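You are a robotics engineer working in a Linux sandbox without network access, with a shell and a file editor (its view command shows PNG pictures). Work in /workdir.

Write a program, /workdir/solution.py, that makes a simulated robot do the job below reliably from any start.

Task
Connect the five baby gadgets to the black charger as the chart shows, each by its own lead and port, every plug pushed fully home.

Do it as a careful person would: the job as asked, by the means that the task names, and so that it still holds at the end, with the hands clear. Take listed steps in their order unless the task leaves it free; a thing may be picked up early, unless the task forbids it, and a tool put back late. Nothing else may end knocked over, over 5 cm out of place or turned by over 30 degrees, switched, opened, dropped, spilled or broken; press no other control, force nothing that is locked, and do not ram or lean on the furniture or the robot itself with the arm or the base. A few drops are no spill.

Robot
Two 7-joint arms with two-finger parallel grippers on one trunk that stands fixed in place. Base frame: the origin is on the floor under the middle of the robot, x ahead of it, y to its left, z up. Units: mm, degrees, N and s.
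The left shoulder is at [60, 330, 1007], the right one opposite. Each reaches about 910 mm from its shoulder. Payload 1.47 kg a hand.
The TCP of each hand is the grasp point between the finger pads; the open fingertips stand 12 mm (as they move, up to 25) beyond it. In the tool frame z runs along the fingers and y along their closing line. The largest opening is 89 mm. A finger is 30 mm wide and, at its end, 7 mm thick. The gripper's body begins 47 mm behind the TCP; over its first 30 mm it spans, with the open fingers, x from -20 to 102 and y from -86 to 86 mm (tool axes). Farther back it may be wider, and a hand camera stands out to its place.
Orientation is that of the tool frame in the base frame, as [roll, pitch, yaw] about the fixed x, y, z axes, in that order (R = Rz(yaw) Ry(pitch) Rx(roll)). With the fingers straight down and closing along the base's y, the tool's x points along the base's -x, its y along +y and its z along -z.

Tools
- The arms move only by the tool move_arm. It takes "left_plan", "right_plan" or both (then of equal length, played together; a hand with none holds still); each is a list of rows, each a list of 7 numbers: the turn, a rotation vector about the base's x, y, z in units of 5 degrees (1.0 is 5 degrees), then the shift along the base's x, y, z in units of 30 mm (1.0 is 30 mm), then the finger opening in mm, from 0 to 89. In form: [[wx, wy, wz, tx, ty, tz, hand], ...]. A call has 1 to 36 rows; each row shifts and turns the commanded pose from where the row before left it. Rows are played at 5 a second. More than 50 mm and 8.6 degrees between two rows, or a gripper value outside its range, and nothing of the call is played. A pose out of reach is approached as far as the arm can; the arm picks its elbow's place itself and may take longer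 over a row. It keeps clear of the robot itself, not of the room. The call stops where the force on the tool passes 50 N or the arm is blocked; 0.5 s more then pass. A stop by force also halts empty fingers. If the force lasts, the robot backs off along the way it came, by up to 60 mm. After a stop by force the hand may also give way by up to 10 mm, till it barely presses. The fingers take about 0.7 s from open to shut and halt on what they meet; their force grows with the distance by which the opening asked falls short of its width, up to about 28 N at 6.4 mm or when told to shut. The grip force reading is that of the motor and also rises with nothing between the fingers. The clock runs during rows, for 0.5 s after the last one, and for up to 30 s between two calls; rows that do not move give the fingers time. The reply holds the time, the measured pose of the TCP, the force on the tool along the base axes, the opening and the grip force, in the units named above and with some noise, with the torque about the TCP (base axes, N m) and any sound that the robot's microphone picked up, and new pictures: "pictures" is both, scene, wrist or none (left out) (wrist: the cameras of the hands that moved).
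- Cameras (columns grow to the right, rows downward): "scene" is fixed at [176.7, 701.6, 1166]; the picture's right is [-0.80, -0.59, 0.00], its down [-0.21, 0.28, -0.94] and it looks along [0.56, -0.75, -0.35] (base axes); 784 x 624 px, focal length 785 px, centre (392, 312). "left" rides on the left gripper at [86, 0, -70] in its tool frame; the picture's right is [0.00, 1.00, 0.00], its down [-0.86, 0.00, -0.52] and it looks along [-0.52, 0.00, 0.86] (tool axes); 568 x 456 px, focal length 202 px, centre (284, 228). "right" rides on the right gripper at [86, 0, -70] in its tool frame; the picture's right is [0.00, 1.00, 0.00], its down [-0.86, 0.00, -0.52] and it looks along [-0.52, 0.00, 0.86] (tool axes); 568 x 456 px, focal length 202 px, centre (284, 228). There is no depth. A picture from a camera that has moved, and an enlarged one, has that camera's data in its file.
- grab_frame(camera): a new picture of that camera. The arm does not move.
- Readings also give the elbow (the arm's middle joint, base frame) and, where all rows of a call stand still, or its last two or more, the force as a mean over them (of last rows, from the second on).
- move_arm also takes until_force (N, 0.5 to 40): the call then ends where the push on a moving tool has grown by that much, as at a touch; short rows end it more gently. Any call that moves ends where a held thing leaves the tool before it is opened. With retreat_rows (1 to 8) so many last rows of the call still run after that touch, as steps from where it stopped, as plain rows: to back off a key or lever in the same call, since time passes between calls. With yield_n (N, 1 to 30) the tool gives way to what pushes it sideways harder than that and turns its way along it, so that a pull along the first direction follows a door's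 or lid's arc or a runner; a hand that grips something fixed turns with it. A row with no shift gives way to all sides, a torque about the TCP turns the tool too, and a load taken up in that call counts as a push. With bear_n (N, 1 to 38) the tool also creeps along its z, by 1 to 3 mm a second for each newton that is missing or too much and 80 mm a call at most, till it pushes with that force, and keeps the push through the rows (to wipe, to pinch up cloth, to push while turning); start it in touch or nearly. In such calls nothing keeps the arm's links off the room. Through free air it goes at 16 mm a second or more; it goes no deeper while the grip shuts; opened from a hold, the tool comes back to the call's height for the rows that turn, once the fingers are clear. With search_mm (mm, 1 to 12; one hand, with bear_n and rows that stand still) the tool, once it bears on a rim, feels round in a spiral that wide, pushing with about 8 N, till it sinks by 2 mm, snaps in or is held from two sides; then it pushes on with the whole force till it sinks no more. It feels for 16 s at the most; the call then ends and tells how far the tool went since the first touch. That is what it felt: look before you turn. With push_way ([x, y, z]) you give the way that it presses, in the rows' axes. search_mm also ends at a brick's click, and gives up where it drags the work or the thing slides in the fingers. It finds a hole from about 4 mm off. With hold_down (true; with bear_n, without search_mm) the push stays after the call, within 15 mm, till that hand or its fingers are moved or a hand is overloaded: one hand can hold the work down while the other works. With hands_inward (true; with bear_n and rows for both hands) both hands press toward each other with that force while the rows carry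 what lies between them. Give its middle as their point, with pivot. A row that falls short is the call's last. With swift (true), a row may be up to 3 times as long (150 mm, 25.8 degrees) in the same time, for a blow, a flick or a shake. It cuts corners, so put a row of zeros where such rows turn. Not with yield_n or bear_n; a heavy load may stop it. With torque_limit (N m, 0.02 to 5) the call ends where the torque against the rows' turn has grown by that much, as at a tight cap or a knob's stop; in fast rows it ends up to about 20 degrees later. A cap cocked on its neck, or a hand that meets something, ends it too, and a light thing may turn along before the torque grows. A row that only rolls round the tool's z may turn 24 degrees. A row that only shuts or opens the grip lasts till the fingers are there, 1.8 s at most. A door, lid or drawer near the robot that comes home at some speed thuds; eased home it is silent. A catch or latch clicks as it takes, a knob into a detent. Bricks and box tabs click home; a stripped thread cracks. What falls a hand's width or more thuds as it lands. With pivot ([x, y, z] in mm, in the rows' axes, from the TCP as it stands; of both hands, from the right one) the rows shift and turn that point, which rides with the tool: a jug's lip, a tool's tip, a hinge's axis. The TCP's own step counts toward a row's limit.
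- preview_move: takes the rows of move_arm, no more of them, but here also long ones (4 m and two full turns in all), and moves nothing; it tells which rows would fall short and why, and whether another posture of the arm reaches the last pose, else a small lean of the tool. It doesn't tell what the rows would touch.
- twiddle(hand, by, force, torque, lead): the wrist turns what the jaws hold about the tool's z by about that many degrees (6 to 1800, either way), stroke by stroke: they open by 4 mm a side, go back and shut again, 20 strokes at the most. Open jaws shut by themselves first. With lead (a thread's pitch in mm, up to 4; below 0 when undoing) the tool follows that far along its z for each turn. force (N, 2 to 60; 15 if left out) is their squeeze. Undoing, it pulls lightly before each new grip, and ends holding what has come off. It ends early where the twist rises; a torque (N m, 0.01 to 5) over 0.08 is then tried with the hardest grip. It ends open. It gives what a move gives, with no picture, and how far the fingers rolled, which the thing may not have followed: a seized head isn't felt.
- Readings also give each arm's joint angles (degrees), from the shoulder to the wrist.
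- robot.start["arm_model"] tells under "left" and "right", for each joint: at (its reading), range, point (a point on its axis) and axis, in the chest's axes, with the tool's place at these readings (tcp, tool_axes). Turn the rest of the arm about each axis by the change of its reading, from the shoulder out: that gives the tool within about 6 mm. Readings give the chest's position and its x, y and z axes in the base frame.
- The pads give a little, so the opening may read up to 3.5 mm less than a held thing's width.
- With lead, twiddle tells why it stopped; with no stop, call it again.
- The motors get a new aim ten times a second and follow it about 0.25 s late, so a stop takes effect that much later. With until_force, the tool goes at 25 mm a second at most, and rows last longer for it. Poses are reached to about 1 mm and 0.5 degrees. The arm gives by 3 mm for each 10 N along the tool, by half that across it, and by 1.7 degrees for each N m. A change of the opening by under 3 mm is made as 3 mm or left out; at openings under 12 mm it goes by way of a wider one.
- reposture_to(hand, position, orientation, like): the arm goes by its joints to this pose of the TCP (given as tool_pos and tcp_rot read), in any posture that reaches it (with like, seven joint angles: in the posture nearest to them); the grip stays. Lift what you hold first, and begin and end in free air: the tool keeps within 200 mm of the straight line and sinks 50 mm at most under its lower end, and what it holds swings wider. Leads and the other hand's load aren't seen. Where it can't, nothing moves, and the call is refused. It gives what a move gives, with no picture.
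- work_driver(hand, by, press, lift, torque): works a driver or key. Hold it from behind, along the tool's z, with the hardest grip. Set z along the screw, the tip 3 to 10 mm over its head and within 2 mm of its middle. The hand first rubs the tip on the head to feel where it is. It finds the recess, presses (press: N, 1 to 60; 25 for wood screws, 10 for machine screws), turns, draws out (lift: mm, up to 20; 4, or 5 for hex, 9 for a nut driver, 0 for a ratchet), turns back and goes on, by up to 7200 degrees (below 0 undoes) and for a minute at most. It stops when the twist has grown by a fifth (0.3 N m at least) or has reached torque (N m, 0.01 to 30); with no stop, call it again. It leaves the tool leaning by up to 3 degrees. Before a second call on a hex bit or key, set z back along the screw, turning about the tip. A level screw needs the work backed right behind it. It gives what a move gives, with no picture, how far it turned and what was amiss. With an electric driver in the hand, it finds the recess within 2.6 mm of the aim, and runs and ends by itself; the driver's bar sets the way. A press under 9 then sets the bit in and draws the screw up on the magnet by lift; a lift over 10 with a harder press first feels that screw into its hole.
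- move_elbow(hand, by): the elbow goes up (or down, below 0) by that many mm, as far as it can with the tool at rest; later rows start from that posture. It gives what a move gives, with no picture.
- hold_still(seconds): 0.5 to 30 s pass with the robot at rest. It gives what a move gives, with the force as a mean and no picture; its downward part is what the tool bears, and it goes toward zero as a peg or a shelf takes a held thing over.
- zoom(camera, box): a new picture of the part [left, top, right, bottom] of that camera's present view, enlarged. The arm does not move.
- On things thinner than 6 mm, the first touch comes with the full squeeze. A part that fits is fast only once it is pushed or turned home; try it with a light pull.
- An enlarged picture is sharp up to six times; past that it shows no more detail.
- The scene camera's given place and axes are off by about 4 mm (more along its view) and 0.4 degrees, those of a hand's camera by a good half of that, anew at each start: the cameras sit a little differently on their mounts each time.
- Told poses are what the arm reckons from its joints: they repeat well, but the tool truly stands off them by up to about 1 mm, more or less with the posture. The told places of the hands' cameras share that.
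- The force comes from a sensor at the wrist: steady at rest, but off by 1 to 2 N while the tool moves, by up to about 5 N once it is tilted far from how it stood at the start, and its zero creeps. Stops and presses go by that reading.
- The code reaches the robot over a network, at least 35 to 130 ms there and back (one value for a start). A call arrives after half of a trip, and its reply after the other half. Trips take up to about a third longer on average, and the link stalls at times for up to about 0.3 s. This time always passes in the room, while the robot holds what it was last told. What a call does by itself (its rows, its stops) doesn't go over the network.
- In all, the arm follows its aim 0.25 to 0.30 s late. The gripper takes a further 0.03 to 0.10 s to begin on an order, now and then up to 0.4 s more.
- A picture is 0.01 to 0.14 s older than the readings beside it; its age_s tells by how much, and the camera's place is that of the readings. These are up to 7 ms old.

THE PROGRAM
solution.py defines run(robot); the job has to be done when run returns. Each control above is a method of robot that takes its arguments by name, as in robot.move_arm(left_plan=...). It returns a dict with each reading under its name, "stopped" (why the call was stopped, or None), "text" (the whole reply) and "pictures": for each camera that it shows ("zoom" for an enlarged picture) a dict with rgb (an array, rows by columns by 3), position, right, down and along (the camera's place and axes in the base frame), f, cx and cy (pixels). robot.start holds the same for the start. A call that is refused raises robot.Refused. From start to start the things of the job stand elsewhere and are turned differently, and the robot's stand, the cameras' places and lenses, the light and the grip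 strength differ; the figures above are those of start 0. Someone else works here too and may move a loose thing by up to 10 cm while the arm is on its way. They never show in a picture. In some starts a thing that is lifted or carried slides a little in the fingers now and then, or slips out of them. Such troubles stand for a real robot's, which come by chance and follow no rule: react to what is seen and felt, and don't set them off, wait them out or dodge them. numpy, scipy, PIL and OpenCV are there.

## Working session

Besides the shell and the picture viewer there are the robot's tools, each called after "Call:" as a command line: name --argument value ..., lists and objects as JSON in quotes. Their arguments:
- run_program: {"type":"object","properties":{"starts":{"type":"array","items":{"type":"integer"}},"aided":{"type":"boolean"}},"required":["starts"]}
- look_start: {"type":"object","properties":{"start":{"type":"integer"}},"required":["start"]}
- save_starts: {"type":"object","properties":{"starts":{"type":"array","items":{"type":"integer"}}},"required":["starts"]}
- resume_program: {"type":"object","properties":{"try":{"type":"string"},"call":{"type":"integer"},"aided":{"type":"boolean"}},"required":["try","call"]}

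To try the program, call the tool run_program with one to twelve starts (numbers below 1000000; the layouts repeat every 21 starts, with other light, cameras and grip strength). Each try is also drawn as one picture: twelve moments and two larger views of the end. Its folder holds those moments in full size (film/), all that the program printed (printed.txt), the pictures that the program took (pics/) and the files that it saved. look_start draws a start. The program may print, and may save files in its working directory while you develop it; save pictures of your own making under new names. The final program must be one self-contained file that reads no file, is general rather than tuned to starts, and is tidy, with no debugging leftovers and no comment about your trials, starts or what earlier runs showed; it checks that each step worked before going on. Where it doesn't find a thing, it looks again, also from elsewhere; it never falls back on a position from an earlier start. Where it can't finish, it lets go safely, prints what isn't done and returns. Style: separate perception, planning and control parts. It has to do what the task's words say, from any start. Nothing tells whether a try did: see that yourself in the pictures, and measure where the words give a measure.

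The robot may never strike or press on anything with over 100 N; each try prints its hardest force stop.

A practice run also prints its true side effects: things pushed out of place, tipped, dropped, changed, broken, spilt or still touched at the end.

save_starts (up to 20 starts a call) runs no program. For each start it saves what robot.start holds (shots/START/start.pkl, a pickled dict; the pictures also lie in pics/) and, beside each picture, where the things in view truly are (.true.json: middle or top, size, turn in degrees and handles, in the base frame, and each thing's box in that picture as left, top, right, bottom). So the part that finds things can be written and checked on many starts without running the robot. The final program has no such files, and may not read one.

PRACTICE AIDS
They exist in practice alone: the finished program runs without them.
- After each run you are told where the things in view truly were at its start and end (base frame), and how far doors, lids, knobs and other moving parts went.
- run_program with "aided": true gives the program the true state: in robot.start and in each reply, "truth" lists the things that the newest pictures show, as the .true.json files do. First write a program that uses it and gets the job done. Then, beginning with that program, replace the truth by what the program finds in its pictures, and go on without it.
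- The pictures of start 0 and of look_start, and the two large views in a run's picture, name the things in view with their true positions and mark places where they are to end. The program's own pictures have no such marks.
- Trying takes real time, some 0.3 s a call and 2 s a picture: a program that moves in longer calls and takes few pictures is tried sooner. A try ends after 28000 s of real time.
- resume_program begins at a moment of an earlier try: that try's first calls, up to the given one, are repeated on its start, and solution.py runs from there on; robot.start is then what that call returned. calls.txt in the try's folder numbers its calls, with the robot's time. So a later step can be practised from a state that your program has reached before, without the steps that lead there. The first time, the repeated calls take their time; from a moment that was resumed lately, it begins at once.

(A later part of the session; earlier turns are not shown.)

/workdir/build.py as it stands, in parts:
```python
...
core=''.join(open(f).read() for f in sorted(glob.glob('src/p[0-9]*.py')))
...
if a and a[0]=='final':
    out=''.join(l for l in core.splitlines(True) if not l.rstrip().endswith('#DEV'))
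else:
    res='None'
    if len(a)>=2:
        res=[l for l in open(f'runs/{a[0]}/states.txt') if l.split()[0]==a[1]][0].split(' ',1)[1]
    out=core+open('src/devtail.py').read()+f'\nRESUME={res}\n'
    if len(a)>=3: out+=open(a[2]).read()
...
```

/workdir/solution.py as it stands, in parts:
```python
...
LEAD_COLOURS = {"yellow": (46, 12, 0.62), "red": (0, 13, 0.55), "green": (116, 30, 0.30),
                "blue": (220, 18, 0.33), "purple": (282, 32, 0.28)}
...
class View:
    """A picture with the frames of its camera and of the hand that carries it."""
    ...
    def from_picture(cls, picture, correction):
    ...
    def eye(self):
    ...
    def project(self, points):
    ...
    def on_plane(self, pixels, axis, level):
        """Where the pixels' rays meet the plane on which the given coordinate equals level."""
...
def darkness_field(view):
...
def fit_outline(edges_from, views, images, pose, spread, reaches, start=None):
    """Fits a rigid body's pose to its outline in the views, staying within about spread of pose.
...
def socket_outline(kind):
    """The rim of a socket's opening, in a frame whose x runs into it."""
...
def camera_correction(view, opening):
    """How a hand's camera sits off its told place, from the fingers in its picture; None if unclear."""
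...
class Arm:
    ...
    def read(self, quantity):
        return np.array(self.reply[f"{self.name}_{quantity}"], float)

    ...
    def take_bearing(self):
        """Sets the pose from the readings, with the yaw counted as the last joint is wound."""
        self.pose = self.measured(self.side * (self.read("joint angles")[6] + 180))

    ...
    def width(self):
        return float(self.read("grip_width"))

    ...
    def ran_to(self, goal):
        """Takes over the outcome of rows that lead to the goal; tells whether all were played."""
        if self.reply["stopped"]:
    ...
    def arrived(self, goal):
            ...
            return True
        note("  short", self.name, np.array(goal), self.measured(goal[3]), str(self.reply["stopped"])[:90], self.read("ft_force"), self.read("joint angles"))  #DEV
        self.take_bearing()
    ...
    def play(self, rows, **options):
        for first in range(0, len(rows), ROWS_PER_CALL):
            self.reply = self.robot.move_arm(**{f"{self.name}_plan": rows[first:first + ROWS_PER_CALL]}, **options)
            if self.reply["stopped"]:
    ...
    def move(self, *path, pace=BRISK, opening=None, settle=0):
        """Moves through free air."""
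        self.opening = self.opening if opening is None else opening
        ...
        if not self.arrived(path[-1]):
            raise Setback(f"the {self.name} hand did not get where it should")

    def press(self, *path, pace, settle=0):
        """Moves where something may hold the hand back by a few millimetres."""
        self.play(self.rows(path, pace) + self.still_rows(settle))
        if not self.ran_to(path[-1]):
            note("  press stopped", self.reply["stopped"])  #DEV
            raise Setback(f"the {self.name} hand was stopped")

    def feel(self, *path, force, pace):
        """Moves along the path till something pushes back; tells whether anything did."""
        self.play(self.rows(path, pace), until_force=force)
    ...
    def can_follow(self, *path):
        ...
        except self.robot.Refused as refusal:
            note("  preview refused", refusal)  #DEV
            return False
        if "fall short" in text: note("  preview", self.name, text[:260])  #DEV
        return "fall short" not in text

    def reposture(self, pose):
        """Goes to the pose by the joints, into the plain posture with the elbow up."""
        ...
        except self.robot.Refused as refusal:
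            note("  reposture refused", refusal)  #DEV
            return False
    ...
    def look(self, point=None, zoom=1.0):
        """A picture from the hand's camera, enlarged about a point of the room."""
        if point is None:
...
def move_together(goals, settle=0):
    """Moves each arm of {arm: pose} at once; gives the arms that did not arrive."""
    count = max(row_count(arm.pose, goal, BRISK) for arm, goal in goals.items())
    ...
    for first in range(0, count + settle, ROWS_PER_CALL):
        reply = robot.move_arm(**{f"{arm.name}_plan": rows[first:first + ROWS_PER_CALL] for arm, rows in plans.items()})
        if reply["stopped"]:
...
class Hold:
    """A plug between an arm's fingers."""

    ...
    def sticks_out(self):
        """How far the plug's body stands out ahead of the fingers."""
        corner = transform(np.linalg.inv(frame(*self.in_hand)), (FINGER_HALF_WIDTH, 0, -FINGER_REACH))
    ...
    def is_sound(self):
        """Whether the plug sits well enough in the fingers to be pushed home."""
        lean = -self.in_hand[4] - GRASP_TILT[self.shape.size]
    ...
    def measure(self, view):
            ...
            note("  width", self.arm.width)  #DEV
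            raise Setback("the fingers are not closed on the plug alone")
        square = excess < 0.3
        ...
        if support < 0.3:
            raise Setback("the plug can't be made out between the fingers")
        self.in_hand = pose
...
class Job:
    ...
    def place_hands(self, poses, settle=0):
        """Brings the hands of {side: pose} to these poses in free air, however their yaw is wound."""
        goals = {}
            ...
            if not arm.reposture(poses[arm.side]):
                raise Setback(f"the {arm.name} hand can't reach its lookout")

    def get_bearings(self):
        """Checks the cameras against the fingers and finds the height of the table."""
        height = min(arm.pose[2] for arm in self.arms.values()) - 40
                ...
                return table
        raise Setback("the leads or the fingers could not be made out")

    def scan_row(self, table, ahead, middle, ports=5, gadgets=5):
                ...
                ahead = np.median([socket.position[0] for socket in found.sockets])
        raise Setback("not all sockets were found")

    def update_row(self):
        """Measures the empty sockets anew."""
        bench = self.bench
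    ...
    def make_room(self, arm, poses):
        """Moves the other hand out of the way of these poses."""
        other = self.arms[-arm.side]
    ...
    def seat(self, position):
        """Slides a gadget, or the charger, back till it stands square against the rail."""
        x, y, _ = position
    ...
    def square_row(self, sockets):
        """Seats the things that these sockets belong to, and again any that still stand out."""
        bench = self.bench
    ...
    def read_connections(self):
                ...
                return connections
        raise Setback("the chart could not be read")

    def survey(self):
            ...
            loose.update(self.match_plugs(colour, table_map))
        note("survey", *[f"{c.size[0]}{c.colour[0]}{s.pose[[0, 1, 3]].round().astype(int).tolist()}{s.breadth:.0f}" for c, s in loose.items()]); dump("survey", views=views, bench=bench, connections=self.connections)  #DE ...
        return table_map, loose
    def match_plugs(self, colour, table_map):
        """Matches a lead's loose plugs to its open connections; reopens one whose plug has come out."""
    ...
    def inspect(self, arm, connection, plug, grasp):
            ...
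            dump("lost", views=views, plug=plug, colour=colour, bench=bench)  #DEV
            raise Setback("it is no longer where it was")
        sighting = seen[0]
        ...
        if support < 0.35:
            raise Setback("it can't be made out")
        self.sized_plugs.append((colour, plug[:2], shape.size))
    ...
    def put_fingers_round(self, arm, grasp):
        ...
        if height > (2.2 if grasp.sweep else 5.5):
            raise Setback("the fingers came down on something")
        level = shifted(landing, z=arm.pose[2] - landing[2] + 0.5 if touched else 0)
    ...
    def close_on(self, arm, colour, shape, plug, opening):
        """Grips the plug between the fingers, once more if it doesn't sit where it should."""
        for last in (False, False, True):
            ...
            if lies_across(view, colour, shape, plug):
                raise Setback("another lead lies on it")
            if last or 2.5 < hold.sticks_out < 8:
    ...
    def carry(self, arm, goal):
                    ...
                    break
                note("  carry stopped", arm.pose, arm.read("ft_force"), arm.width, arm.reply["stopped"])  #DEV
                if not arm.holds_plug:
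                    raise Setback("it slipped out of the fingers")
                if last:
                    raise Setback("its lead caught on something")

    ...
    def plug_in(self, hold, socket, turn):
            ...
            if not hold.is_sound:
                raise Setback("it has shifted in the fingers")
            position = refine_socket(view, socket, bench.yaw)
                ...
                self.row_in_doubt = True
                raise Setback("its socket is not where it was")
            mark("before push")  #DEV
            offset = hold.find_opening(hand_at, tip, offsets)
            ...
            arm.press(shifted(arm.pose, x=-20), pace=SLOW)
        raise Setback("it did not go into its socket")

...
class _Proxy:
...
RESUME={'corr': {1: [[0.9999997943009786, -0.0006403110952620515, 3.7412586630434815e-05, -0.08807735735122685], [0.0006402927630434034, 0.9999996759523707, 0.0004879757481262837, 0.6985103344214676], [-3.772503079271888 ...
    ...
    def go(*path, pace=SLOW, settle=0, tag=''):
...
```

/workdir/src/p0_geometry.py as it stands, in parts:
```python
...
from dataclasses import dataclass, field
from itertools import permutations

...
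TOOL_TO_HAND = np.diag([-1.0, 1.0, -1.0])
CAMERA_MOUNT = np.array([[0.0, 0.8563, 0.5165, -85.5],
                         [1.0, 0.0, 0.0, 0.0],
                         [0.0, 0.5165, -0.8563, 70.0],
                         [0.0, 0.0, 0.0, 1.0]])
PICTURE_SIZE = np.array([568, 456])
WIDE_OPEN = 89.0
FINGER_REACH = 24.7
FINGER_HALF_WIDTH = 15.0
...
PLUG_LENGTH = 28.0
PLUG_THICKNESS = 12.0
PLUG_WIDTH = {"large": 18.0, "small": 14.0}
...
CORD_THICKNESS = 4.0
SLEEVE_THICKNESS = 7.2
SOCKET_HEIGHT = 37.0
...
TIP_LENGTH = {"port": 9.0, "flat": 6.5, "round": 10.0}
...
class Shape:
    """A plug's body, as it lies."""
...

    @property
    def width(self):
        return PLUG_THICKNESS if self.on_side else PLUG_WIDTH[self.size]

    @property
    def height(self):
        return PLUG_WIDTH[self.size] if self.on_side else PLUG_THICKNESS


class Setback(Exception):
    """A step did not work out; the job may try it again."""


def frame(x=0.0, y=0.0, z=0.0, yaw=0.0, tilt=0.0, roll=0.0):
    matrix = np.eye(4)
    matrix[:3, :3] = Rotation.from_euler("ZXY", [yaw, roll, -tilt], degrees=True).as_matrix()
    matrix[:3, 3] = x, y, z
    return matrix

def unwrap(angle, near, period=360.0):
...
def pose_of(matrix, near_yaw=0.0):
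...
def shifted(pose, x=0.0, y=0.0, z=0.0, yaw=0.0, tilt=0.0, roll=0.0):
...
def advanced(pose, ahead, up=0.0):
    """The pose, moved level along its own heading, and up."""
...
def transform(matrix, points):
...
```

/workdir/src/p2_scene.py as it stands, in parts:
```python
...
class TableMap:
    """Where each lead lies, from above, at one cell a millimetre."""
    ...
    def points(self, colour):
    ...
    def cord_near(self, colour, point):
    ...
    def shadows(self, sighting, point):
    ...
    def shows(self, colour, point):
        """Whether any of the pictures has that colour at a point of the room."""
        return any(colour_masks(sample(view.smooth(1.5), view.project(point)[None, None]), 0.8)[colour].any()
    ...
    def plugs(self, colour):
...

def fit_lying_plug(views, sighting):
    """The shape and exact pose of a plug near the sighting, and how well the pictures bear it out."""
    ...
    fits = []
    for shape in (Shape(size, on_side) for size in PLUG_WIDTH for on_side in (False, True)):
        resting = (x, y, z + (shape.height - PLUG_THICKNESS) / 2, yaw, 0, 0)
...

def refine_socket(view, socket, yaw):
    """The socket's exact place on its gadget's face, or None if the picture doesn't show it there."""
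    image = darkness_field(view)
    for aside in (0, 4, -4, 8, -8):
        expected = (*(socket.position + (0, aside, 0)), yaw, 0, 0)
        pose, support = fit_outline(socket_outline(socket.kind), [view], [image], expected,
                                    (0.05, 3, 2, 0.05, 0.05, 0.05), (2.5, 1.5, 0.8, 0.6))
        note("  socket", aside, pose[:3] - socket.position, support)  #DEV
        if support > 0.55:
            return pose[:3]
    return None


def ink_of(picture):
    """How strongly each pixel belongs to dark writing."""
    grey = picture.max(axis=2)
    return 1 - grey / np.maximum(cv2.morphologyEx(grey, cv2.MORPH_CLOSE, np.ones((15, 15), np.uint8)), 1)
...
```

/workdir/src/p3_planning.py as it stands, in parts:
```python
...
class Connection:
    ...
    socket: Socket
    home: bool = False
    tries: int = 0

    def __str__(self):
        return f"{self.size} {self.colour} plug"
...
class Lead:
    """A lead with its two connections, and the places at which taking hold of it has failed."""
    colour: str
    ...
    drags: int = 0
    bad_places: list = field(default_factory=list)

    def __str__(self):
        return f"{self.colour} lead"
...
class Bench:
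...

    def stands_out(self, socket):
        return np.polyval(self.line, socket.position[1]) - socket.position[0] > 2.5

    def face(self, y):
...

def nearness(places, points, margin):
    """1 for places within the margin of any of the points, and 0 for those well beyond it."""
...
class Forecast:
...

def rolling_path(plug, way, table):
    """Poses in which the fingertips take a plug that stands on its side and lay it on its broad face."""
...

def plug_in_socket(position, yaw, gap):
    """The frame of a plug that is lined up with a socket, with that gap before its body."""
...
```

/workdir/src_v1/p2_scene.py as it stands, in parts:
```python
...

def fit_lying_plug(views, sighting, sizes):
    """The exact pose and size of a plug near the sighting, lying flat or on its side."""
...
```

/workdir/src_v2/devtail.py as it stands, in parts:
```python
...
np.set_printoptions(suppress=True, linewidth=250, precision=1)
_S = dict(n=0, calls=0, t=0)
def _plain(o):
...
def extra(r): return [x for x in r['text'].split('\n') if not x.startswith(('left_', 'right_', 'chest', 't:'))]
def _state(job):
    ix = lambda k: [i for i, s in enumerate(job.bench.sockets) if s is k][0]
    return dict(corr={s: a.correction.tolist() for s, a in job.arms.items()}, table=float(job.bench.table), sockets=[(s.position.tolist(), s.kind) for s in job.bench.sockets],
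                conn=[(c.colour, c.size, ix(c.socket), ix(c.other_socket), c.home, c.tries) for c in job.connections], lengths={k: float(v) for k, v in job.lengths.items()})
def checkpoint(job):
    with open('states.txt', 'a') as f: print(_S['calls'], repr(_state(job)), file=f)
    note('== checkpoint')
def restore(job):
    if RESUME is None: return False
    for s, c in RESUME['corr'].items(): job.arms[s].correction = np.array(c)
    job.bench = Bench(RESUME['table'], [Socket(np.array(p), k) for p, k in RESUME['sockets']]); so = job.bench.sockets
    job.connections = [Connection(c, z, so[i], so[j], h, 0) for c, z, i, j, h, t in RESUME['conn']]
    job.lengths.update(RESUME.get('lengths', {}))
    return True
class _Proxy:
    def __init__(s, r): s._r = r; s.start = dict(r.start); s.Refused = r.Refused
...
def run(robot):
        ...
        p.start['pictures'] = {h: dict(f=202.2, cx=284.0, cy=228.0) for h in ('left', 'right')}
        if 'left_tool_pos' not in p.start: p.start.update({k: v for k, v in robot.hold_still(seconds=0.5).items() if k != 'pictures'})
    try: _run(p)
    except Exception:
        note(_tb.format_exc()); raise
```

View /workdir/v/a.png

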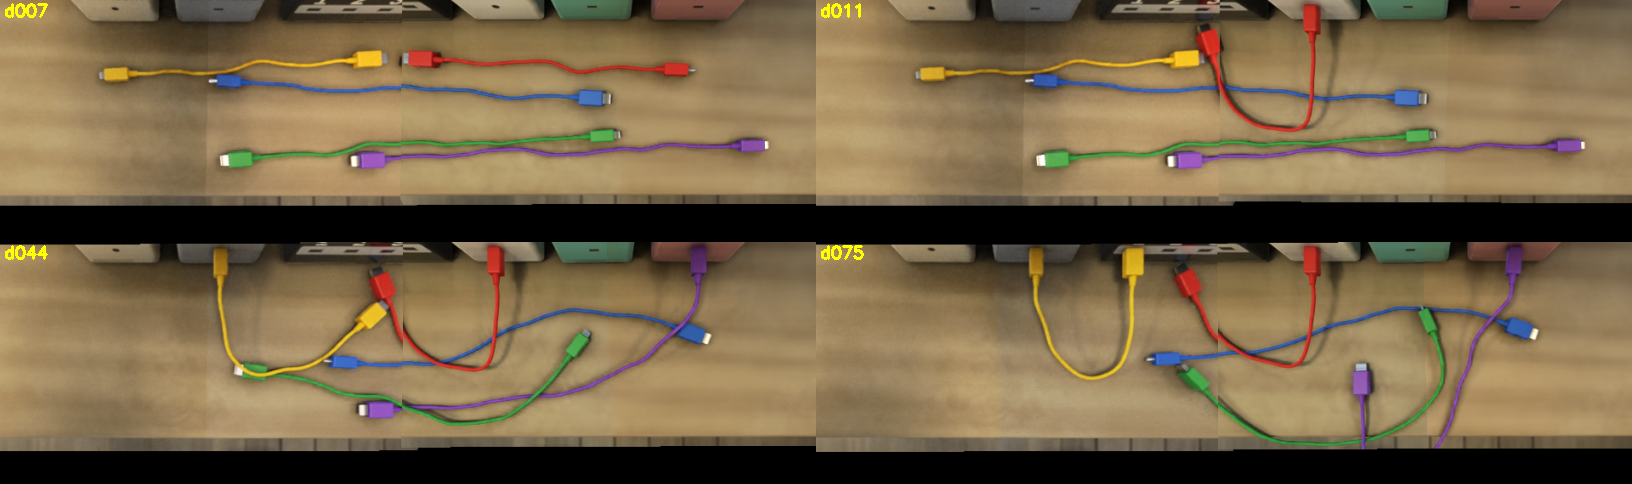

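```bash
cd /workdir && cat > src/p4_control.py <<'EOF'
# ---------------------------------------------------------------------------------------------
# Control
# ---------------------------------------------------------------------------------------------

# The most that a row shifts and turns.
BRISK, CAREFUL, SLOW, CREEP = (42, 8.2), (24, 7), (5, 3), (2, 1)
ROUGH_PREVIEW = (120, 45)
ROWS_PER_CALL = 36
# N for each mm that the arm is held back, along a plug and across it.
STIFFNESS_ALONG, STIFFNESS_ACROSS = 2.2, 4.0
# A harder push makes a plug slide in the fingers.
HARDEST_GRIPPED_PUSH = 32.0
HARDEST_SHOVE = 43.0
# A harder pull on a cord moves the things that it is wound round or plugged into.
HARDEST_TUG = 4.0


def rows_between(start, end, opening, count):
    frames = [frame(*pose) for pose in np.linspace(start, end, count + 1)]
    return [[*(Rotation.from_matrix(b[:3, :3] @ a[:3, :3].T).as_rotvec(degrees=True) / 5).tolist(),
             *((b[:3, 3] - a[:3, 3]) / 30).tolist(), float(opening)] for a, b in zip(frames, frames[1:])]


def row_count(start, end, pace):
    change = np.subtract(end, start)
    return int(max(1, np.ceil(np.linalg.norm(change[:3]) / pace[0]), np.ceil(np.abs(change[3:]).sum() / pace[1])))


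def play(plans, **options):
    """Plays the rows of {arm: rows} together, in as many calls as they take."""
    robot = next(iter(plans)).robot
    for first in range(0, max(map(len, plans.values())), ROWS_PER_CALL):
        parts = {f"{arm.name}_plan": rows[first:first + ROWS_PER_CALL] for arm, rows in plans.items()}
        try:
            reply = robot.move_arm(**parts, **options)
        except robot.Refused as refusal:
            raise Setback(f"a move was refused ({refusal})") from refusal
        for arm in plans:
            arm.reply = reply
            arm.heard_snap |= "snap" in reply["text"]
        if reply["stopped"]:
            break


def move_together(goals, settle=0):
    """Moves each arm of {arm: pose} at once; gives the arms that did not arrive."""
    count = max(row_count(arm.pose, goal, BRISK) for arm, goal in goals.items())
    play({arm: rows_between(arm.pose, goal, arm.opening, count) + arm.still_rows(settle) for arm, goal in goals.items()})
    return [arm for arm, goal in goals.items() if not arm.arrived(goal)]


class Arm:
    """One arm with its gripper and camera. Its pose is the one that it was last told to hold."""

    def __init__(self, robot, name):
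        self.robot, self.name = robot, name
        self.side = 1 if name == "left" else -1
        self.correction = np.eye(4)
        self.opening = WIDE_OPEN
        self.reply = robot.start
        self.heard_snap = False
        self.pose = np.zeros(6)
        self.take_bearing()

    def read(self, quantity):
        return np.array(self.reply[f"{self.name}_{quantity}"], float)

    def measured(self, near_yaw):
        matrix = frame(*self.read("tool_pos"))
        matrix[:3, :3] = Rotation.from_euler("xyz", self.read("tcp_rot"), degrees=True).as_matrix() @ TOOL_TO_HAND
        return pose_of(matrix, near_yaw)

    def take_bearing(self):
        """Sets the pose from the readings, with the yaw counted as the last joint is wound."""
        self.pose = self.measured(self.side * (self.read("joint angles")[6] + 180))

    @property
    def width(self):
        return float(self.read("grip_width"))

    @property
    def is_contorted(self):
        first, second, third = self.read("joint angles")[:3]
        return second < 0 or max(abs(first), abs(third)) > 100

    def rows(self, path, pace):
        return [row for start, end in zip([self.pose, *path], path)
                for row in rows_between(start, end, self.opening, row_count(start, end, pace))]

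    def still_rows(self, count):
        return [[0.0] * 6 + [float(self.opening)]] * count

    def ran_to(self, goal):
        """Takes over the outcome of rows that lead to the goal; tells whether all were played."""
        if self.reply["stopped"]:
            self.take_bearing()
            return False
        self.pose = np.array(goal, float)
        return True

    def arrived(self, goal, within=15):
        """As ran_to, for a hand in free air, whose readings then set the reckoned pose right."""
        error = self.measured(goal[3]) - goal
        if self.reply["stopped"] or np.abs(error).max() > 2.5: note("  short", self.name, np.array(goal), error, str(self.reply["stopped"])[:90], self.read("ft_force"), self.read("joint angles"))  #DEV
        if not self.ran_to(goal):
            return False
        self.pose += error * (1.0 if np.abs(error).max() > 2 else 0.5)
        return np.abs(error[:3]).max() < within and np.abs(error[3:]).max() < 6

    def move(self, *path, pace=BRISK, opening=None, settle=0, within=15):
        """Moves through free air."""
        self.opening = self.opening if opening is None else opening
        play({self: self.rows(path, pace) + self.still_rows(settle)})
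        if not self.arrived(path[-1], within):
            raise Setback(f"the {self.name} hand did not get where it should")

    def press(self, *path, pace=SLOW):
        """Moves where something may hold the hand back by a few millimetres."""
        play({self: self.rows(path, pace)})
        if not self.ran_to(path[-1]):
            note("  press stopped", self.reply["stopped"])  #DEV
            raise Setback(f"the {self.name} hand was stopped")

    def feel(self, *path, force, pace):
        """Moves along the path till something pushes back; tells whether anything did."""
        play({self: self.rows(path, pace)}, until_force=force)
        return not self.ran_to(path[-1])

    def carry(self, *path):
        """Moves what the hand holds along the path, and gives way if its lead catches on anything."""
        width = self.width
        for waypoint in path:
            start = self.pose
            for last in (False, True):
                caught = self.feel(waypoint, force=HARDEST_TUG, pace=CAREFUL)
                if caught: note("  carry stopped", self.pose, self.read("ft_force"), self.width, self.reply["stopped"])  #DEV
                if self.width < 0.6 * width:
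                    raise Setback("it slipped out of the fingers")
                if not caught:
                    break
                if last:
                    back = start - self.pose
                    self.press(self.pose + back * min(30 / max(np.linalg.norm(back[:3]), 1), 1))
                    raise Setback("its lead caught on something")

    def grip(self, opening):
        self.opening = opening
        play({self: self.still_rows(2)})

    def land(self, grasp):
        """Lowers the open fingers on either side of a plug or a cord till they touch the table."""
        self.move(raised(grasp.pose, 30), opening=grasp.opening, pace=CAREFUL)
        self.move(raised(grasp.pose, 16), pace=CAREFUL, within=3)
        touched = self.feel(raised(grasp.pose, -4), force=3, pace=CREEP)
        height = self.read("tool_pos")[2] - grasp.pose[2]
        note("  touch", touched, height, self.read("ft_force"), grasp)  #DEV
        if height > CORD_THICKNESS + 1.5:
            raise Setback("the fingers came down on something")
        self.press(shifted(grasp.pose, z=height + 0.5 if touched else 0), pace=CREEP)

    def can_follow(self, *path):
        try:
            text = self.robot.preview_move(**{f"{self.name}_plan": self.rows(path, ROUGH_PREVIEW)})["text"]
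        except self.robot.Refused as refusal:
            note("  preview refused", refusal)  #DEV
            return False
        if "fall short" in text: note("  preview", self.name, text[:260])  #DEV
        return "fall short" not in text

    def reposture(self, pose):
        """Goes to the pose by the joints, into the plain posture with the elbow up; tells whether it could."""
        hand = frame(*pose)
        wrist = transform(hand, (0, 0, WRIST_BEHIND_HAND))[:2] - SHOULDER * [1, self.side]
        inward = -self.side * np.degrees(np.arctan2(wrist[1], wrist[0]))
        like = [inward + 10, 20, -10, 105, 0, 55, np.clip(self.side * pose[3] + inward - 180, -170, 170)]
        orientation = Rotation.from_matrix(hand[:3, :3] @ TOOL_TO_HAND).as_euler("xyz", degrees=True)
        try:
            self.reply = self.robot.reposture_to(hand=self.name, position=[float(v) for v in pose[:3]],
                                                 orientation=orientation.tolist(), like=[float(v) for v in like])
        except self.robot.Refused as refusal:
            note("  reposture refused", refusal)  #DEV
            return False
        note("  reposture", self.name, self.read("joint angles"), self.reply["t"])  #DEV
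        self.take_bearing()
        return True

    def look(self, point=None, zoom=1.0):
        """A picture from the hand's camera, enlarged about a point of the room."""
        if point is None:
            picture = self.robot.grab_frame(camera=self.name)["pictures"][self.name]
        else:
            whole = self.robot.start["pictures"][self.name]
            camera = frame(*self.pose) @ self.correction @ CAMERA_MOUNT
            middle = View(None, camera, None, whole["f"], np.array([whole["cx"], whole["cy"]])).project(point)
            half = PICTURE_SIZE / zoom / 2
            middle = np.clip(middle, half, PICTURE_SIZE - half)
            box = [int(round(edge)) for edge in (*(middle - half), *(middle + half))]
            picture = self.robot.zoom(camera=self.name, box=box)["pictures"]["zoom"]
        return View.from_picture(picture, self.correction)


class Hold:
    """A plug between an arm's fingers."""

    def __init__(self, arm, colour, shape, in_hand):
        self.arm, self.colour, self.shape, self.in_hand = arm, colour, shape, in_hand

    @property
    def plug(self):
        return pose_of(frame(*self.arm.pose) @ frame(*self.in_hand), self.arm.pose[3])

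    @property
    def sticks_out(self):
        """How far the plug's body stands out ahead of the fingers."""
        corner = transform(np.linalg.inv(frame(*self.in_hand)), (FINGER_HALF_WIDTH, 0, -FINGER_REACH))
        return PLUG_LENGTH / 2 - corner[0]

    @property
    def is_sound(self):
        """Whether the plug sits well enough in the fingers to be pushed home."""
        lean = -self.in_hand[4] - GRASP_TILT[self.shape.size]
        return 1.5 < self.sticks_out < 12 and self.in_hand[2] > -FINGER_REACH - 3.5 and -5 < lean < 14

    def hand_for(self, plug_frame, near_yaw):
        return pose_of(plug_frame @ np.linalg.inv(frame(*self.in_hand)), near_yaw)

    def measure(self, view):
        """Finds the plug's pose in the hand from a picture; tells whether that is about as before."""
        excess = self.arm.width - self.shape.width
        if not -1.5 < excess < 3:
            note("  width", self.arm.width)  #DEV
            raise Setback("the fingers are not closed on the plug alone")
        square = excess < 0.3
        expected = self.in_hand * (1, 0, 1, 0, 1, not square)
        self.in_hand, support = fit_held_plug(view, self.colour, self.shape, expected, square)
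        note("  held", self.arm.width, "was", expected, "is", self.in_hand, support); dump("held", view=view, colour=self.colour, shape=self.shape, was=expected, pose=self.in_hand, width=self.arm.width)  #DEV
        if support < 0.35:
            raise Setback("the plug can't be made out between the fingers")
        change = self.in_hand - expected
        return np.linalg.norm(change[:3]) < 1.8 and abs(change[4]) < 5


class Insertion:
    """Pushes a held plug into the socket ahead of it, in steps that give way to the sides."""

    def __init__(self, arm):
        self.arm = arm
        self.unloaded = arm.read("ft_force")
        arm.heard_snap = False

    @property
    def push(self):
        return self.unloaded[0] - self.arm.read("ft_force")[0]

    @property
    def side_load(self):
        return self.arm.read("ft_force")[1:] - self.unloaded[1:]

    @property
    def progress(self):
        return self.arm.read("tool_pos")[0]

    def step(self, ahead):
        load = self.side_load * (self.push > 1.5)
        give = np.sign(load) * np.clip((np.abs(load) - 0.7) / STIFFNESS_ACROSS, 0, 1)
        self.arm.press(shifted(self.arm.pose, ahead, *give))
        self.trace.append(f"{self.progress % 100:.1f}/{self.push:.0f}/{self.side_load[0]:.0f},{self.side_load[1]:.0f}" + "*" * self.arm.heard_snap)  #DEV

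    def advance(self, force, travel):
        """Steps on till the push has that force, the hand has gone that far or the plug snaps in."""
        end = self.progress + travel
        self.trace = []  #DEV
        for _ in range(30):
            if self.push > force or self.progress > end or self.arm.heard_snap:
                break
            self.step(2.2)
        note("  adv", force, *self.trace); self.trace = []  #DEV

    def ease(self, force):
        self.step((force - self.push) / STIFFNESS_ALONG)

    def find_opening(self):
        """Sets the tip on the socket and feels round its rim; tells whether it has sunk in."""
        self.advance(1.5, 14)
        rim = self.progress
        self.advance(12, 1.0)
        if self.progress > rim + 0.8 or self.arm.heard_snap:
            return True
        self.ease(7)
        rim, centre = self.progress, self.arm.pose
        for radius in (1.2, 2.2, 3.2):
            for angle in np.linspace(0, 2 * np.pi, round(4.5 * radius + 1), endpoint=False):
                self.arm.press(shifted(centre, y=radius * np.sin(angle), z=-radius * np.cos(angle)))
                note("  feel", radius, np.degrees(angle), self.progress - rim, self.push, self.side_load)  #DEV
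                if self.progress > rim + 0.6 or np.linalg.norm(self.side_load) > self.push + 4:
                    return True
        return False

    def push_home(self, force, travel):
        """Pushes on till the plug snaps in and goes no farther; tells whether it did."""
        self.advance(force, travel)
        for _ in range(4 * self.arm.heard_snap):
            before = self.progress
            if self.push < force + 3:
                self.step(1.8)
            if self.progress - before < 0.3:
                break
        self.ease(1)
        note("  push", self.arm.heard_snap, "", *self.trace, self.arm.width)  #DEV
        return self.arm.heard_snap

    def is_stuck(self):
        """Whether a light pull finds the plug held by the socket."""
        self.ease(-5)
        stuck = self.push < -1.5
        self.ease(0)
        note("  stuck", stuck, *self.trace)  #DEV
        return stuck

    def shove(self):
        """Lets go of a plug that is part of the way in, and pushes it on from behind."""
        arm = self.arm
        arm.grip(arm.width + 8)
        arm.press(shifted(arm.pose, x=-PLUG_LENGTH - 9, z=-2))
        arm.grip(SLEEVE_THICKNESS + 2)
        return self.push_home(HARDEST_SHOVE, 30)


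EOF
cat > src/p5_job.py <<'EOF'
# ---------------------------------------------------------------------------------------------
# The job
# ---------------------------------------------------------------------------------------------

MOST_TRIES = 7
MOST_IDLE_ROUNDS = 6


class Job:
    def __init__(self, robot):
        self.arms = {1: Arm(robot, "left"), -1: Arm(robot, "right")}
        self.bench = None
        self.leads = []
        self.row_in_doubt = False
        self.setbacks = 0

    @property
    def connections(self):
        return [end for lead in self.leads for end in lead.ends]

    @property
    def empty_sockets(self):
        taken = [connection.socket for connection in self.connections if connection.home]
        return [socket for socket in self.bench.sockets if socket not in taken]

    # Moving the hands about

    def lookout(self, side, y=None):
        y = self.bench.middle + side * 250 if y is None else y
        return np.array([self.bench.face(y) - 50, y, self.bench.table + 230, 0, -5, 0])

    def place_hands(self, poses, settle=0):
        """Brings the hands of {side: pose} to these poses in free air, however their yaw is wound."""
        goals = {}
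        for side, pose in poses.items():
            arm = self.arms[side]
            goal = shifted(pose, yaw=unwrap(pose[3], arm.pose[3]) - pose[3])
            goals[arm] = goal if strain(side, goal) < 0.6 else np.array(pose, float)
        for arm in move_together(goals, settle):
            if not arm.reposture(poses[arm.side]):
                raise Setback(f"the {arm.name} hand can't reach its lookout")

    def untwist_arms(self):
        """Brings an arm that has wound itself into an awkward posture back to the plain one."""
        rests = {side: shifted(self.lookout(side), x=-110, z=40) for side in self.arms}
        for side, arm in self.arms.items():
            if arm.is_contorted:
                self.place_hands(rests)
                arm.reposture(rests[side])

    def make_room(self, arm, poses):
        """Moves the other hand out of the way of these poses."""
        other = self.arms[-arm.side]
        nearest = max(other.side * transform(frame(*pose), (0, 0, up))[1] for pose in poses for up in (0, 200))
        if other.side * other.pose[1] < nearest + 290:
            self.place_hands({other.side: self.lookout(other.side, other.side * (nearest + 300))})

    def choose_arm(self, paths):
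        """An arm that can follow one of the paths, and that path with its yaw wound to suit the arm."""
        for side, path in ways_to_reach(paths)[:6]:
            self.make_room(self.arms[side], path)
            if self.arms[side].can_follow(*path):
                return self.arms[side], path
        raise Setback("neither arm reaches it")

    def set_down(self, arm):
        """Lays what a hand grips on the table, clear of the sockets, and lets go."""
        back = shifted(arm.pose, x=min(self.bench.face(arm.pose[1]) - 70 - arm.pose[0], 0))
        height = hand_hull(back, arm.width)[:, 2].min() - self.bench.table
        arm.feel(back, force=HARDEST_TUG, pace=SLOW)
        arm.feel(shifted(arm.pose, z=1 - height), force=3, pace=SLOW)
        arm.grip(arm.width + 12)

    def withdraw(self, arm):
        """Takes a hand up and away from the things on the table, empty, and opens it."""
        if arm.opening == 0:
            self.set_down(arm)
        if arm.pose[2] < self.bench.table + 150:
            clear = pose_of(frame(*arm.pose) @ frame(z=25), arm.pose[3])
            clear = raised(clear, max(self.bench.table + 75 - clear[2], 0))
            back = min(self.bench.face(clear[1]) - 70, clear[0])
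            arm.move(clear, pace=CAREFUL)
            arm.move(np.array([back, clear[1], self.bench.table + 170, clear[3], 5, 0]))
        arm.opening = WIDE_OPEN

    # Getting to know the table

    def get_bearings(self):
        """Checks the cameras against the fingers and finds the height of the table."""
        height = min(arm.pose[2] for arm in self.arms.values()) - 40
        unchecked = list(self.arms.values())
        for ahead, aside in ((550, 210), (510, 150), (590, 270), (550, 100)):
            poses = {side: np.array([ahead, side * aside, height, 0, -20, 0]) for side in self.arms}
            for side, arm in self.arms.items():
                arm.reposture(poses[side])
            self.place_hands(poses, settle=1)
            for arm in list(unchecked):
                view = arm.look(transform(frame(*arm.pose), (0, 0, 5)), 2.25)
                correction = camera_correction(view, arm.width)
                note("correction", arm.name, None if correction is None else pose_of(correction)); dump("cal", view=view, op=arm.read("grip_width"))  #DEV
                if correction is not None:
                    arm.correction = correction
                    unchecked.remove(arm)
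            table = table_height(*(arm.look() for arm in self.arms.values()))
            note("table", table)  #DEV
            if table is not None and not unchecked:
                return table
        raise Setback("the leads or the fingers could not be made out")

    def row_scans(self, table, ahead, middle):
        """Gives the empty sockets that are seen along the row, each time from other places."""
        for back, shift in ((0, 0), (35, 40), (-25, -40), (70, -20)):
            views = []
            for step in (-140, 0, 140):
                self.place_hands({side: (ahead - 115 - back, middle + shift + side * 210 + step, table + 190, 0, 12, 0)
                                  for side in self.arms}, settle=1)
                views += [arm.look((ahead, arm.pose[1], table + 10), 2.0) for arm in self.arms.values()]
            sockets = find_sockets(views, table)
            note("sockets", *[(k.kind[0], k.position.round(1).tolist()) for k in sockets]); dump("row", views=views, table=table)  #DEV
            yield sockets
            if sockets:
                ahead = np.median([socket.position[0] for socket in sockets])

    def find_row(self, table):
        for sockets in self.row_scans(table, ahead=690, middle=0):
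            if sockets:
                x, _, z = np.median([socket.position for socket in sockets], axis=0)
                bench = Bench(z - SOCKET_HEIGHT, [socket for socket in sockets if abs(socket.position[0] - x) < 40
                                                  and abs(socket.position[2] - z) < 3])
                if len(bench.ports) == len(bench.gadgets) == len(LEAD_COLOURS):
                    return bench
        raise Setback("not all sockets were found")

    def update_row(self):
        """Measures the empty sockets anew."""
        bench = self.bench
        for found in self.row_scans(bench.table, bench.line[1], bench.middle):
            if bench.relocate(self.empty_sockets, found):
                return
        raise Setback("not all sockets were found again")

    def seat(self, position):
        """Slides a gadget, or the charger, back till it stands square against the rail."""
        x, y, _ = position
        arm = self.arms[1 if y > 0 else -1]
        before = np.array([x - 42, y, self.bench.table + 49, unwrap(0, arm.pose[3]), 25, 0])
        above = shifted(before, x=-25, z=45)
        self.make_room(arm, [before])
        arm.move(shifted(above, z=max(arm.pose[2] - above[2] - 60, 0)), above, before, opening=40)
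        arm.feel(shifted(before, x=150), force=20, pace=(4, 1))
        note("  seat", position, arm.pose, arm.read("ft_force"))  #DEV
        arm.move(shifted(arm.pose, x=-12), above)

    def square_row(self, sockets):
        """Seats the things that these sockets belong to, and again any that still stand out."""
        bench = self.bench
        for _ in range(3):
            things = [socket for socket in bench.gadgets if socket in sockets and socket in self.empty_sockets]
            if any(port in sockets for port in bench.ports):
                things += [bench.ports[index] for index in (2, 1, 3, 0, 4) if bench.ports[index] in self.empty_sockets][:1]
            if not things:
                return
            for side, arm in self.arms.items():
                for socket in sorted(things, key=lambda socket: abs(socket.position[1])):
                    if (socket.position[1] > 0) == (side > 0):
                        self.seat(socket.position)
                self.withdraw(arm)
            self.update_row()
            sockets = bench.standing_out

    def read_leads(self):
        arm, bench = self.arms[1], self.bench
        y = bench.ports[2].position[1]
        for aside, up, tilt in ((70, 330, 42), (130, 350, 45), (20, 310, 48)):
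            pose = np.array([bench.face(y) - 75, y + aside, bench.table + up, 0, tilt, 0])
            self.make_room(arm, [pose])
            self.place_hands({1: pose})
            view = arm.look((bench.face(y) + 190, y, bench.table + 220), 2.0)
            dump("chart", view=view)  #DEV
            chart = read_chart(view)
            leads = chart and assign_sockets(chart, bench)
            if leads:
                return leads
        raise Setback("the chart could not be read")

    def survey(self):
        """Maps the leads on the table, from other places after each setback."""
        bench = self.bench
        aside, back = ((0, 0), (50, 20), (-50, -10))[self.setbacks % 3]
        self.untwist_arms()
        self.place_hands({side: shifted(self.lookout(side), x=-back, y=aside) for side in self.arms})
        views = [arm.look((bench.face(arm.pose[1]) - 120, arm.pose[1] + half, bench.table), 2.4)
                 for arm in self.arms.values() for half in (-150, 150)]
        face = bench.face(bench.middle)
        dump("survey", views=views, bench=bench, leads=self.leads)  #DEV
        return TableMap(views, bench.table, (face - 260, bench.middle - 560), (face - 4, bench.middle + 560))

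    def look_down(self, arm, grasp_pose, point):
        """Maps the table round a point, from above the pose in which the hand is to take hold there."""
        over = raised(grasp_pose, 110)
        arm.move(shifted(over, z=60), over, opening=50, settle=1)
        high = np.minimum(point[:2] + 110, (self.bench.face(point[1]) - 3, np.inf))
        return TableMap([arm.look(point[:3], 2.8)], self.bench.table, point[:2] - 110, high)

    # Laying a lead out better

    def drag(self, drag, table_map):
        """Takes a lead by its cord and shifts it over the table."""
        bench, colour = self.bench, drag.lead.colour
        grasps = [plan_cord_grasp(table_map, colour, drag.grip, heading, bench) for heading in (0, 180)]
        arm, (_, pose, _) = self.choose_arm([[raised(grasp.pose, 170), grasp.pose, drag_goal(grasp.pose, drag.shift, bench)]
                                             for grasp in grasps if grasp])
        note("pick", "Drag", colour, arm.name, drag.grip, drag.shift, pose)  #DEV
        near = self.look_down(arm, pose, np.append(drag.grip, bench.table))
        grasp = plan_cord_grasp(near, colour, drag.grip, pose[3], bench)
        if grasp is None:
            dump("lost", views=near.views, plug=drag.grip, colour=colour, bench=bench)  #DEV
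            raise Setback("there is no bare cord to take")
        arm.land(grasp)
        arm.grip(0)
        note("  cord", arm.width); dump("cord", view=arm.look(arm.pose[:3] - (0, 0, 20), 4))  #DEV
        if not 0.5 < arm.width < CORD_THICKNESS + 2:
            arm.grip(grasp.opening)
            raise Setback("the fingers are not closed on the cord alone")
        arm.carry(drag_goal(arm.pose, (0, 0), bench), drag_goal(arm.pose, drag.shift, bench))
        self.set_down(arm)

    def roll_over(self, plug):
        """Lays a plug that stands on its side on its broad face."""
        arm, (high, start, *rolling, resting) = self.choose_arm(rolling_paths(plug, self.bench))
        note("  roll", arm.name, start, resting)  #DEV
        arm.move(high, raised(start, 30), opening=PLUG_THICKNESS + 12)
        if arm.feel(start, force=3, pace=SLOW):
            raise Setback("the fingers came down on something")
        arm.grip(0)
        if abs(arm.width - PLUG_THICKNESS) > 2:
            note("  width", arm.width)  #DEV
            raise Setback("the fingers are not closed on the plug alone")
        for pose in rolling:
            if arm.feel(pose, force=8, pace=CAREFUL):
                note("  roll stopped", arm.pose, arm.read("ft_force"), arm.reply["stopped"])  #DEV
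                break
            dump("roll", view=arm.look())  #DEV
        arm.feel(resting, force=3, pace=CREEP)
        # The lower finger stays where it is as the hand opens, and is then drawn from under the plug.
        _, across, up = frame(*arm.pose)[:3, :3].T
        opened = shifted(arm.pose, *(4.5 * np.sign(across[2]) * across))
        arm.opening = PLUG_THICKNESS + 8
        arm.press(opened, opened, opened, shifted(opened, *(30 * up[:2]), 3))

    # Making a connection

    def inspect(self, arm, lead, plug, grasp):
        """Looks at a plug from above and from close by; gives its shape, its pose and a map round it."""
        near = self.look_down(arm, grasp.pose, plug)
        seen = [sighting for sighting in near.plugs(lead.colour) if np.linalg.norm(sighting.pose[:2] - plug[:2]) < 25]
        if not seen:
            dump("lost", views=near.views, plug=plug, colour=lead.colour, bench=self.bench)  #DEV
            raise Setback("it is no longer where it was")
        sighting, views = seen[0], list(near.views)
        sighting.pose[3] = unwrap(sighting.pose[3], plug[3], 180)
        sizes = [end.size for end in lead.ends if not end.home]
        shape, plug, support = fit_lying_plug(views, sighting, sizes)
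        over = plan_grasp(plug, shape.width, GRASP_TILT[shape.size], self.bench)
        if over is not None:
            arm.move(raised(over.pose, 30), opening=over.opening + 8, settle=2)
            views.append(arm.look(plug[:3], 5.0))
            shape, plug, support = fit_lying_plug(views, sighting, sizes)
        dump("lying", views=views, sighting=sighting, bench=self.bench, shape=shape, plug=plug)  #DEV
        if support < 0.35:
            raise Setback("it can't be made out")
        if lies_across(views[-1], lead.colour, shape, plug):
            raise Setback("another lead lies on it")
        return shape, plug, near

    def close_on(self, arm, colour, shape, plug, opening):
        """Grips the plug between the fingers, once more if it doesn't sit where it should."""
        for _ in range(3):
            arm.grip(0)
            view = arm.look(transform(frame(*arm.pose), (0, 0, -FINGER_REACH)), 5.0)
            hold = Hold(arm, colour, shape, pose_of(np.linalg.inv(view.hand) @ frame(*plug)))
            hold.measure(view)
            if 2.5 < hold.sticks_out < 8:
                break
            note("  regrip", hold.sticks_out)  #DEV
            plug = hold.plug
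            arm.grip(opening)
            arm.press(advanced(arm.pose, hold.sticks_out - PLUG_STICKS_OUT), pace=CREEP)
        else:
            raise Setback("it keeps shifting as the fingers close")
        if not hold.is_sound:
            raise Setback("it sits badly in the fingers")
        return hold

    def plug_in(self, hold, connection, turn):
        """Carries a held plug to its socket, pushes it home and lets go."""
        arm, bench, socket = hold.arm, self.bench, connection.socket
        tip = TIP_LENGTH[socket.kind]

        def hand_at(position, gap):
            return hold.hand_for(plug_in_socket(position, bench.yaw, tip + gap), turn)

        lifted = raised(advanced(arm.pose, -10), 22)
        arm.press(advanced(arm.pose, -10, 5), lifted)
        arm.carry(*carry_path(lifted, hand_at(socket.position, STAND_OFF), bench))
        for _ in range(3):
            arm.move(hand_at(socket.position, STAND_OFF), pace=SLOW, settle=2, within=4)
            view = arm.look(0.6 * hold.plug[:3] + 0.4 * socket.position, 4.6)
            if not (hold.measure(view) and hold.is_sound):
                raise Setback("it has shifted in the fingers")
            position = refine_socket(view, socket, bench.yaw)
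            if position is None:
                self.row_in_doubt = True
                raise Setback("its socket is not where it was")
            insertion = Insertion(arm)
            for gap in (14, 5):
                arm.move(hand_at(position, gap), pace=SLOW, within=4)
            note("  aim", hand_at(position, 0)[0] % 100, arm.measured(turn) - hand_at(position, 5)); mark("before push")  #DEV
            if insertion.find_opening() and (insertion.push_home(HARDEST_GRIPPED_PUSH, tip + 20) or insertion.is_stuck()):
                connection.home = True
                connection.snapped = arm.heard_snap or insertion.shove()
                arm.grip(hold.shape.width + 8)
                return
            dump("missed", view=arm.look(position, 6))  #DEV
            arm.press(shifted(arm.pose, x=-20))
        self.row_in_doubt = True
        raise Setback("it did not go into its socket")

    def connect(self, lead, connection, sighting):
        """One try at a plug: it ends at home, or lying on the table for the next try."""
        bench, tilt = self.bench, GRASP_TILT[connection.size]
        plug = np.array([*sighting.pose[:3], unwound_yaw(lead, connection, sighting.pose[3]), 0, 0])
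        grasp = plan_grasp(plug, PLUG_WIDTH[connection.size], tilt, bench)
        if grasp is None:
            raise Setback("there is no room for the fingers")
        arm, path = self.choose_arm([connecting_path(plug, grasp, connection.socket, bench)])
        turn = path[1][3] - grasp.pose[3]
        note("pick", connection, arm.name, turn)  #DEV
        plug[3] += turn
        grasp.pose = path[1]
        shape, plug, near = self.inspect(arm, lead, plug, grasp)
        if shape.on_side and not (connection.socket.kind == "round" and lead.other(connection).home):
            self.withdraw(arm)
            self.roll_over(plug)
            return
        lead.known_sizes.append((plug[:2], shape.size))
        if shape.size != connection.size:
            note("PRINT other one")  #DEV
            return
        grasp = plan_grasp(plug, shape.width, tilt, bench, *other_leads(near, lead.colour))
        if grasp is None:
            raise Setback("there is no room for the fingers")
        arm.land(grasp)
        self.plug_in(self.close_on(arm, lead.colour, shape, plug, grasp.opening), connection, turn)

    # The whole

    def prepare(self):
        self.bench = self.find_row(self.get_bearings())
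        self.square_row(self.bench.sockets)
        self.leads = self.read_leads()

    def act(self, table_map, sightings, places):
        """Does what is best done next, and remembers where that fails."""
        action = Forecast(self.leads, places, table_map, self.bench).next_action()
        if isinstance(action, Drag):
            lead, place = action.lead, action.grip
            lead.drags += 1
        else:
            lead, place = next(lead for lead in self.leads if action in lead.ends), places[action]
            action.tries += 1
        try:
            if isinstance(action, Drag):
                self.drag(action, table_map)
            elif action in sightings:
                self.connect(lead, action, sightings[action])
            else:
                raise Setback("its plug is not to be seen")
        except Setback as setback:
            self.setbacks += 1
            lead.bad_places.append(place)
            print(f"{lead}: {setback}")

    def work(self):
        """Surveys the table and acts, round after round, till all is home or nothing is left to try."""
        idle_rounds = 0
        while idle_rounds < MOST_IDLE_ROUNDS:
            try:
                for arm in self.arms.values():
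                    self.withdraw(arm)
                checkpoint(self)  #DEV
                if self.row_in_doubt:
                    self.row_in_doubt = False
                    self.update_row()
                    self.square_row(self.bench.standing_out)
                table_map = self.survey()
                sightings = {end: seen for lead in self.leads for end, seen in match_plugs(lead, table_map).items()}
                note("survey", *[f"{c.size[0]}{c.colour[0]}{s.pose[[0, 1, 3]].round().astype(int).tolist()}{s.breadth:.0f}" for c, s in sightings.items()])  #DEV
                if all(end.home or end.tries >= MOST_TRIES for end in self.connections):
                    return
                places = {end: place for lead in self.leads for end, place in plug_places(lead, sightings, table_map).items()
                          if end.tries < MOST_TRIES}
                if not places:
                    raise Setback("the loose leads are not to be seen")
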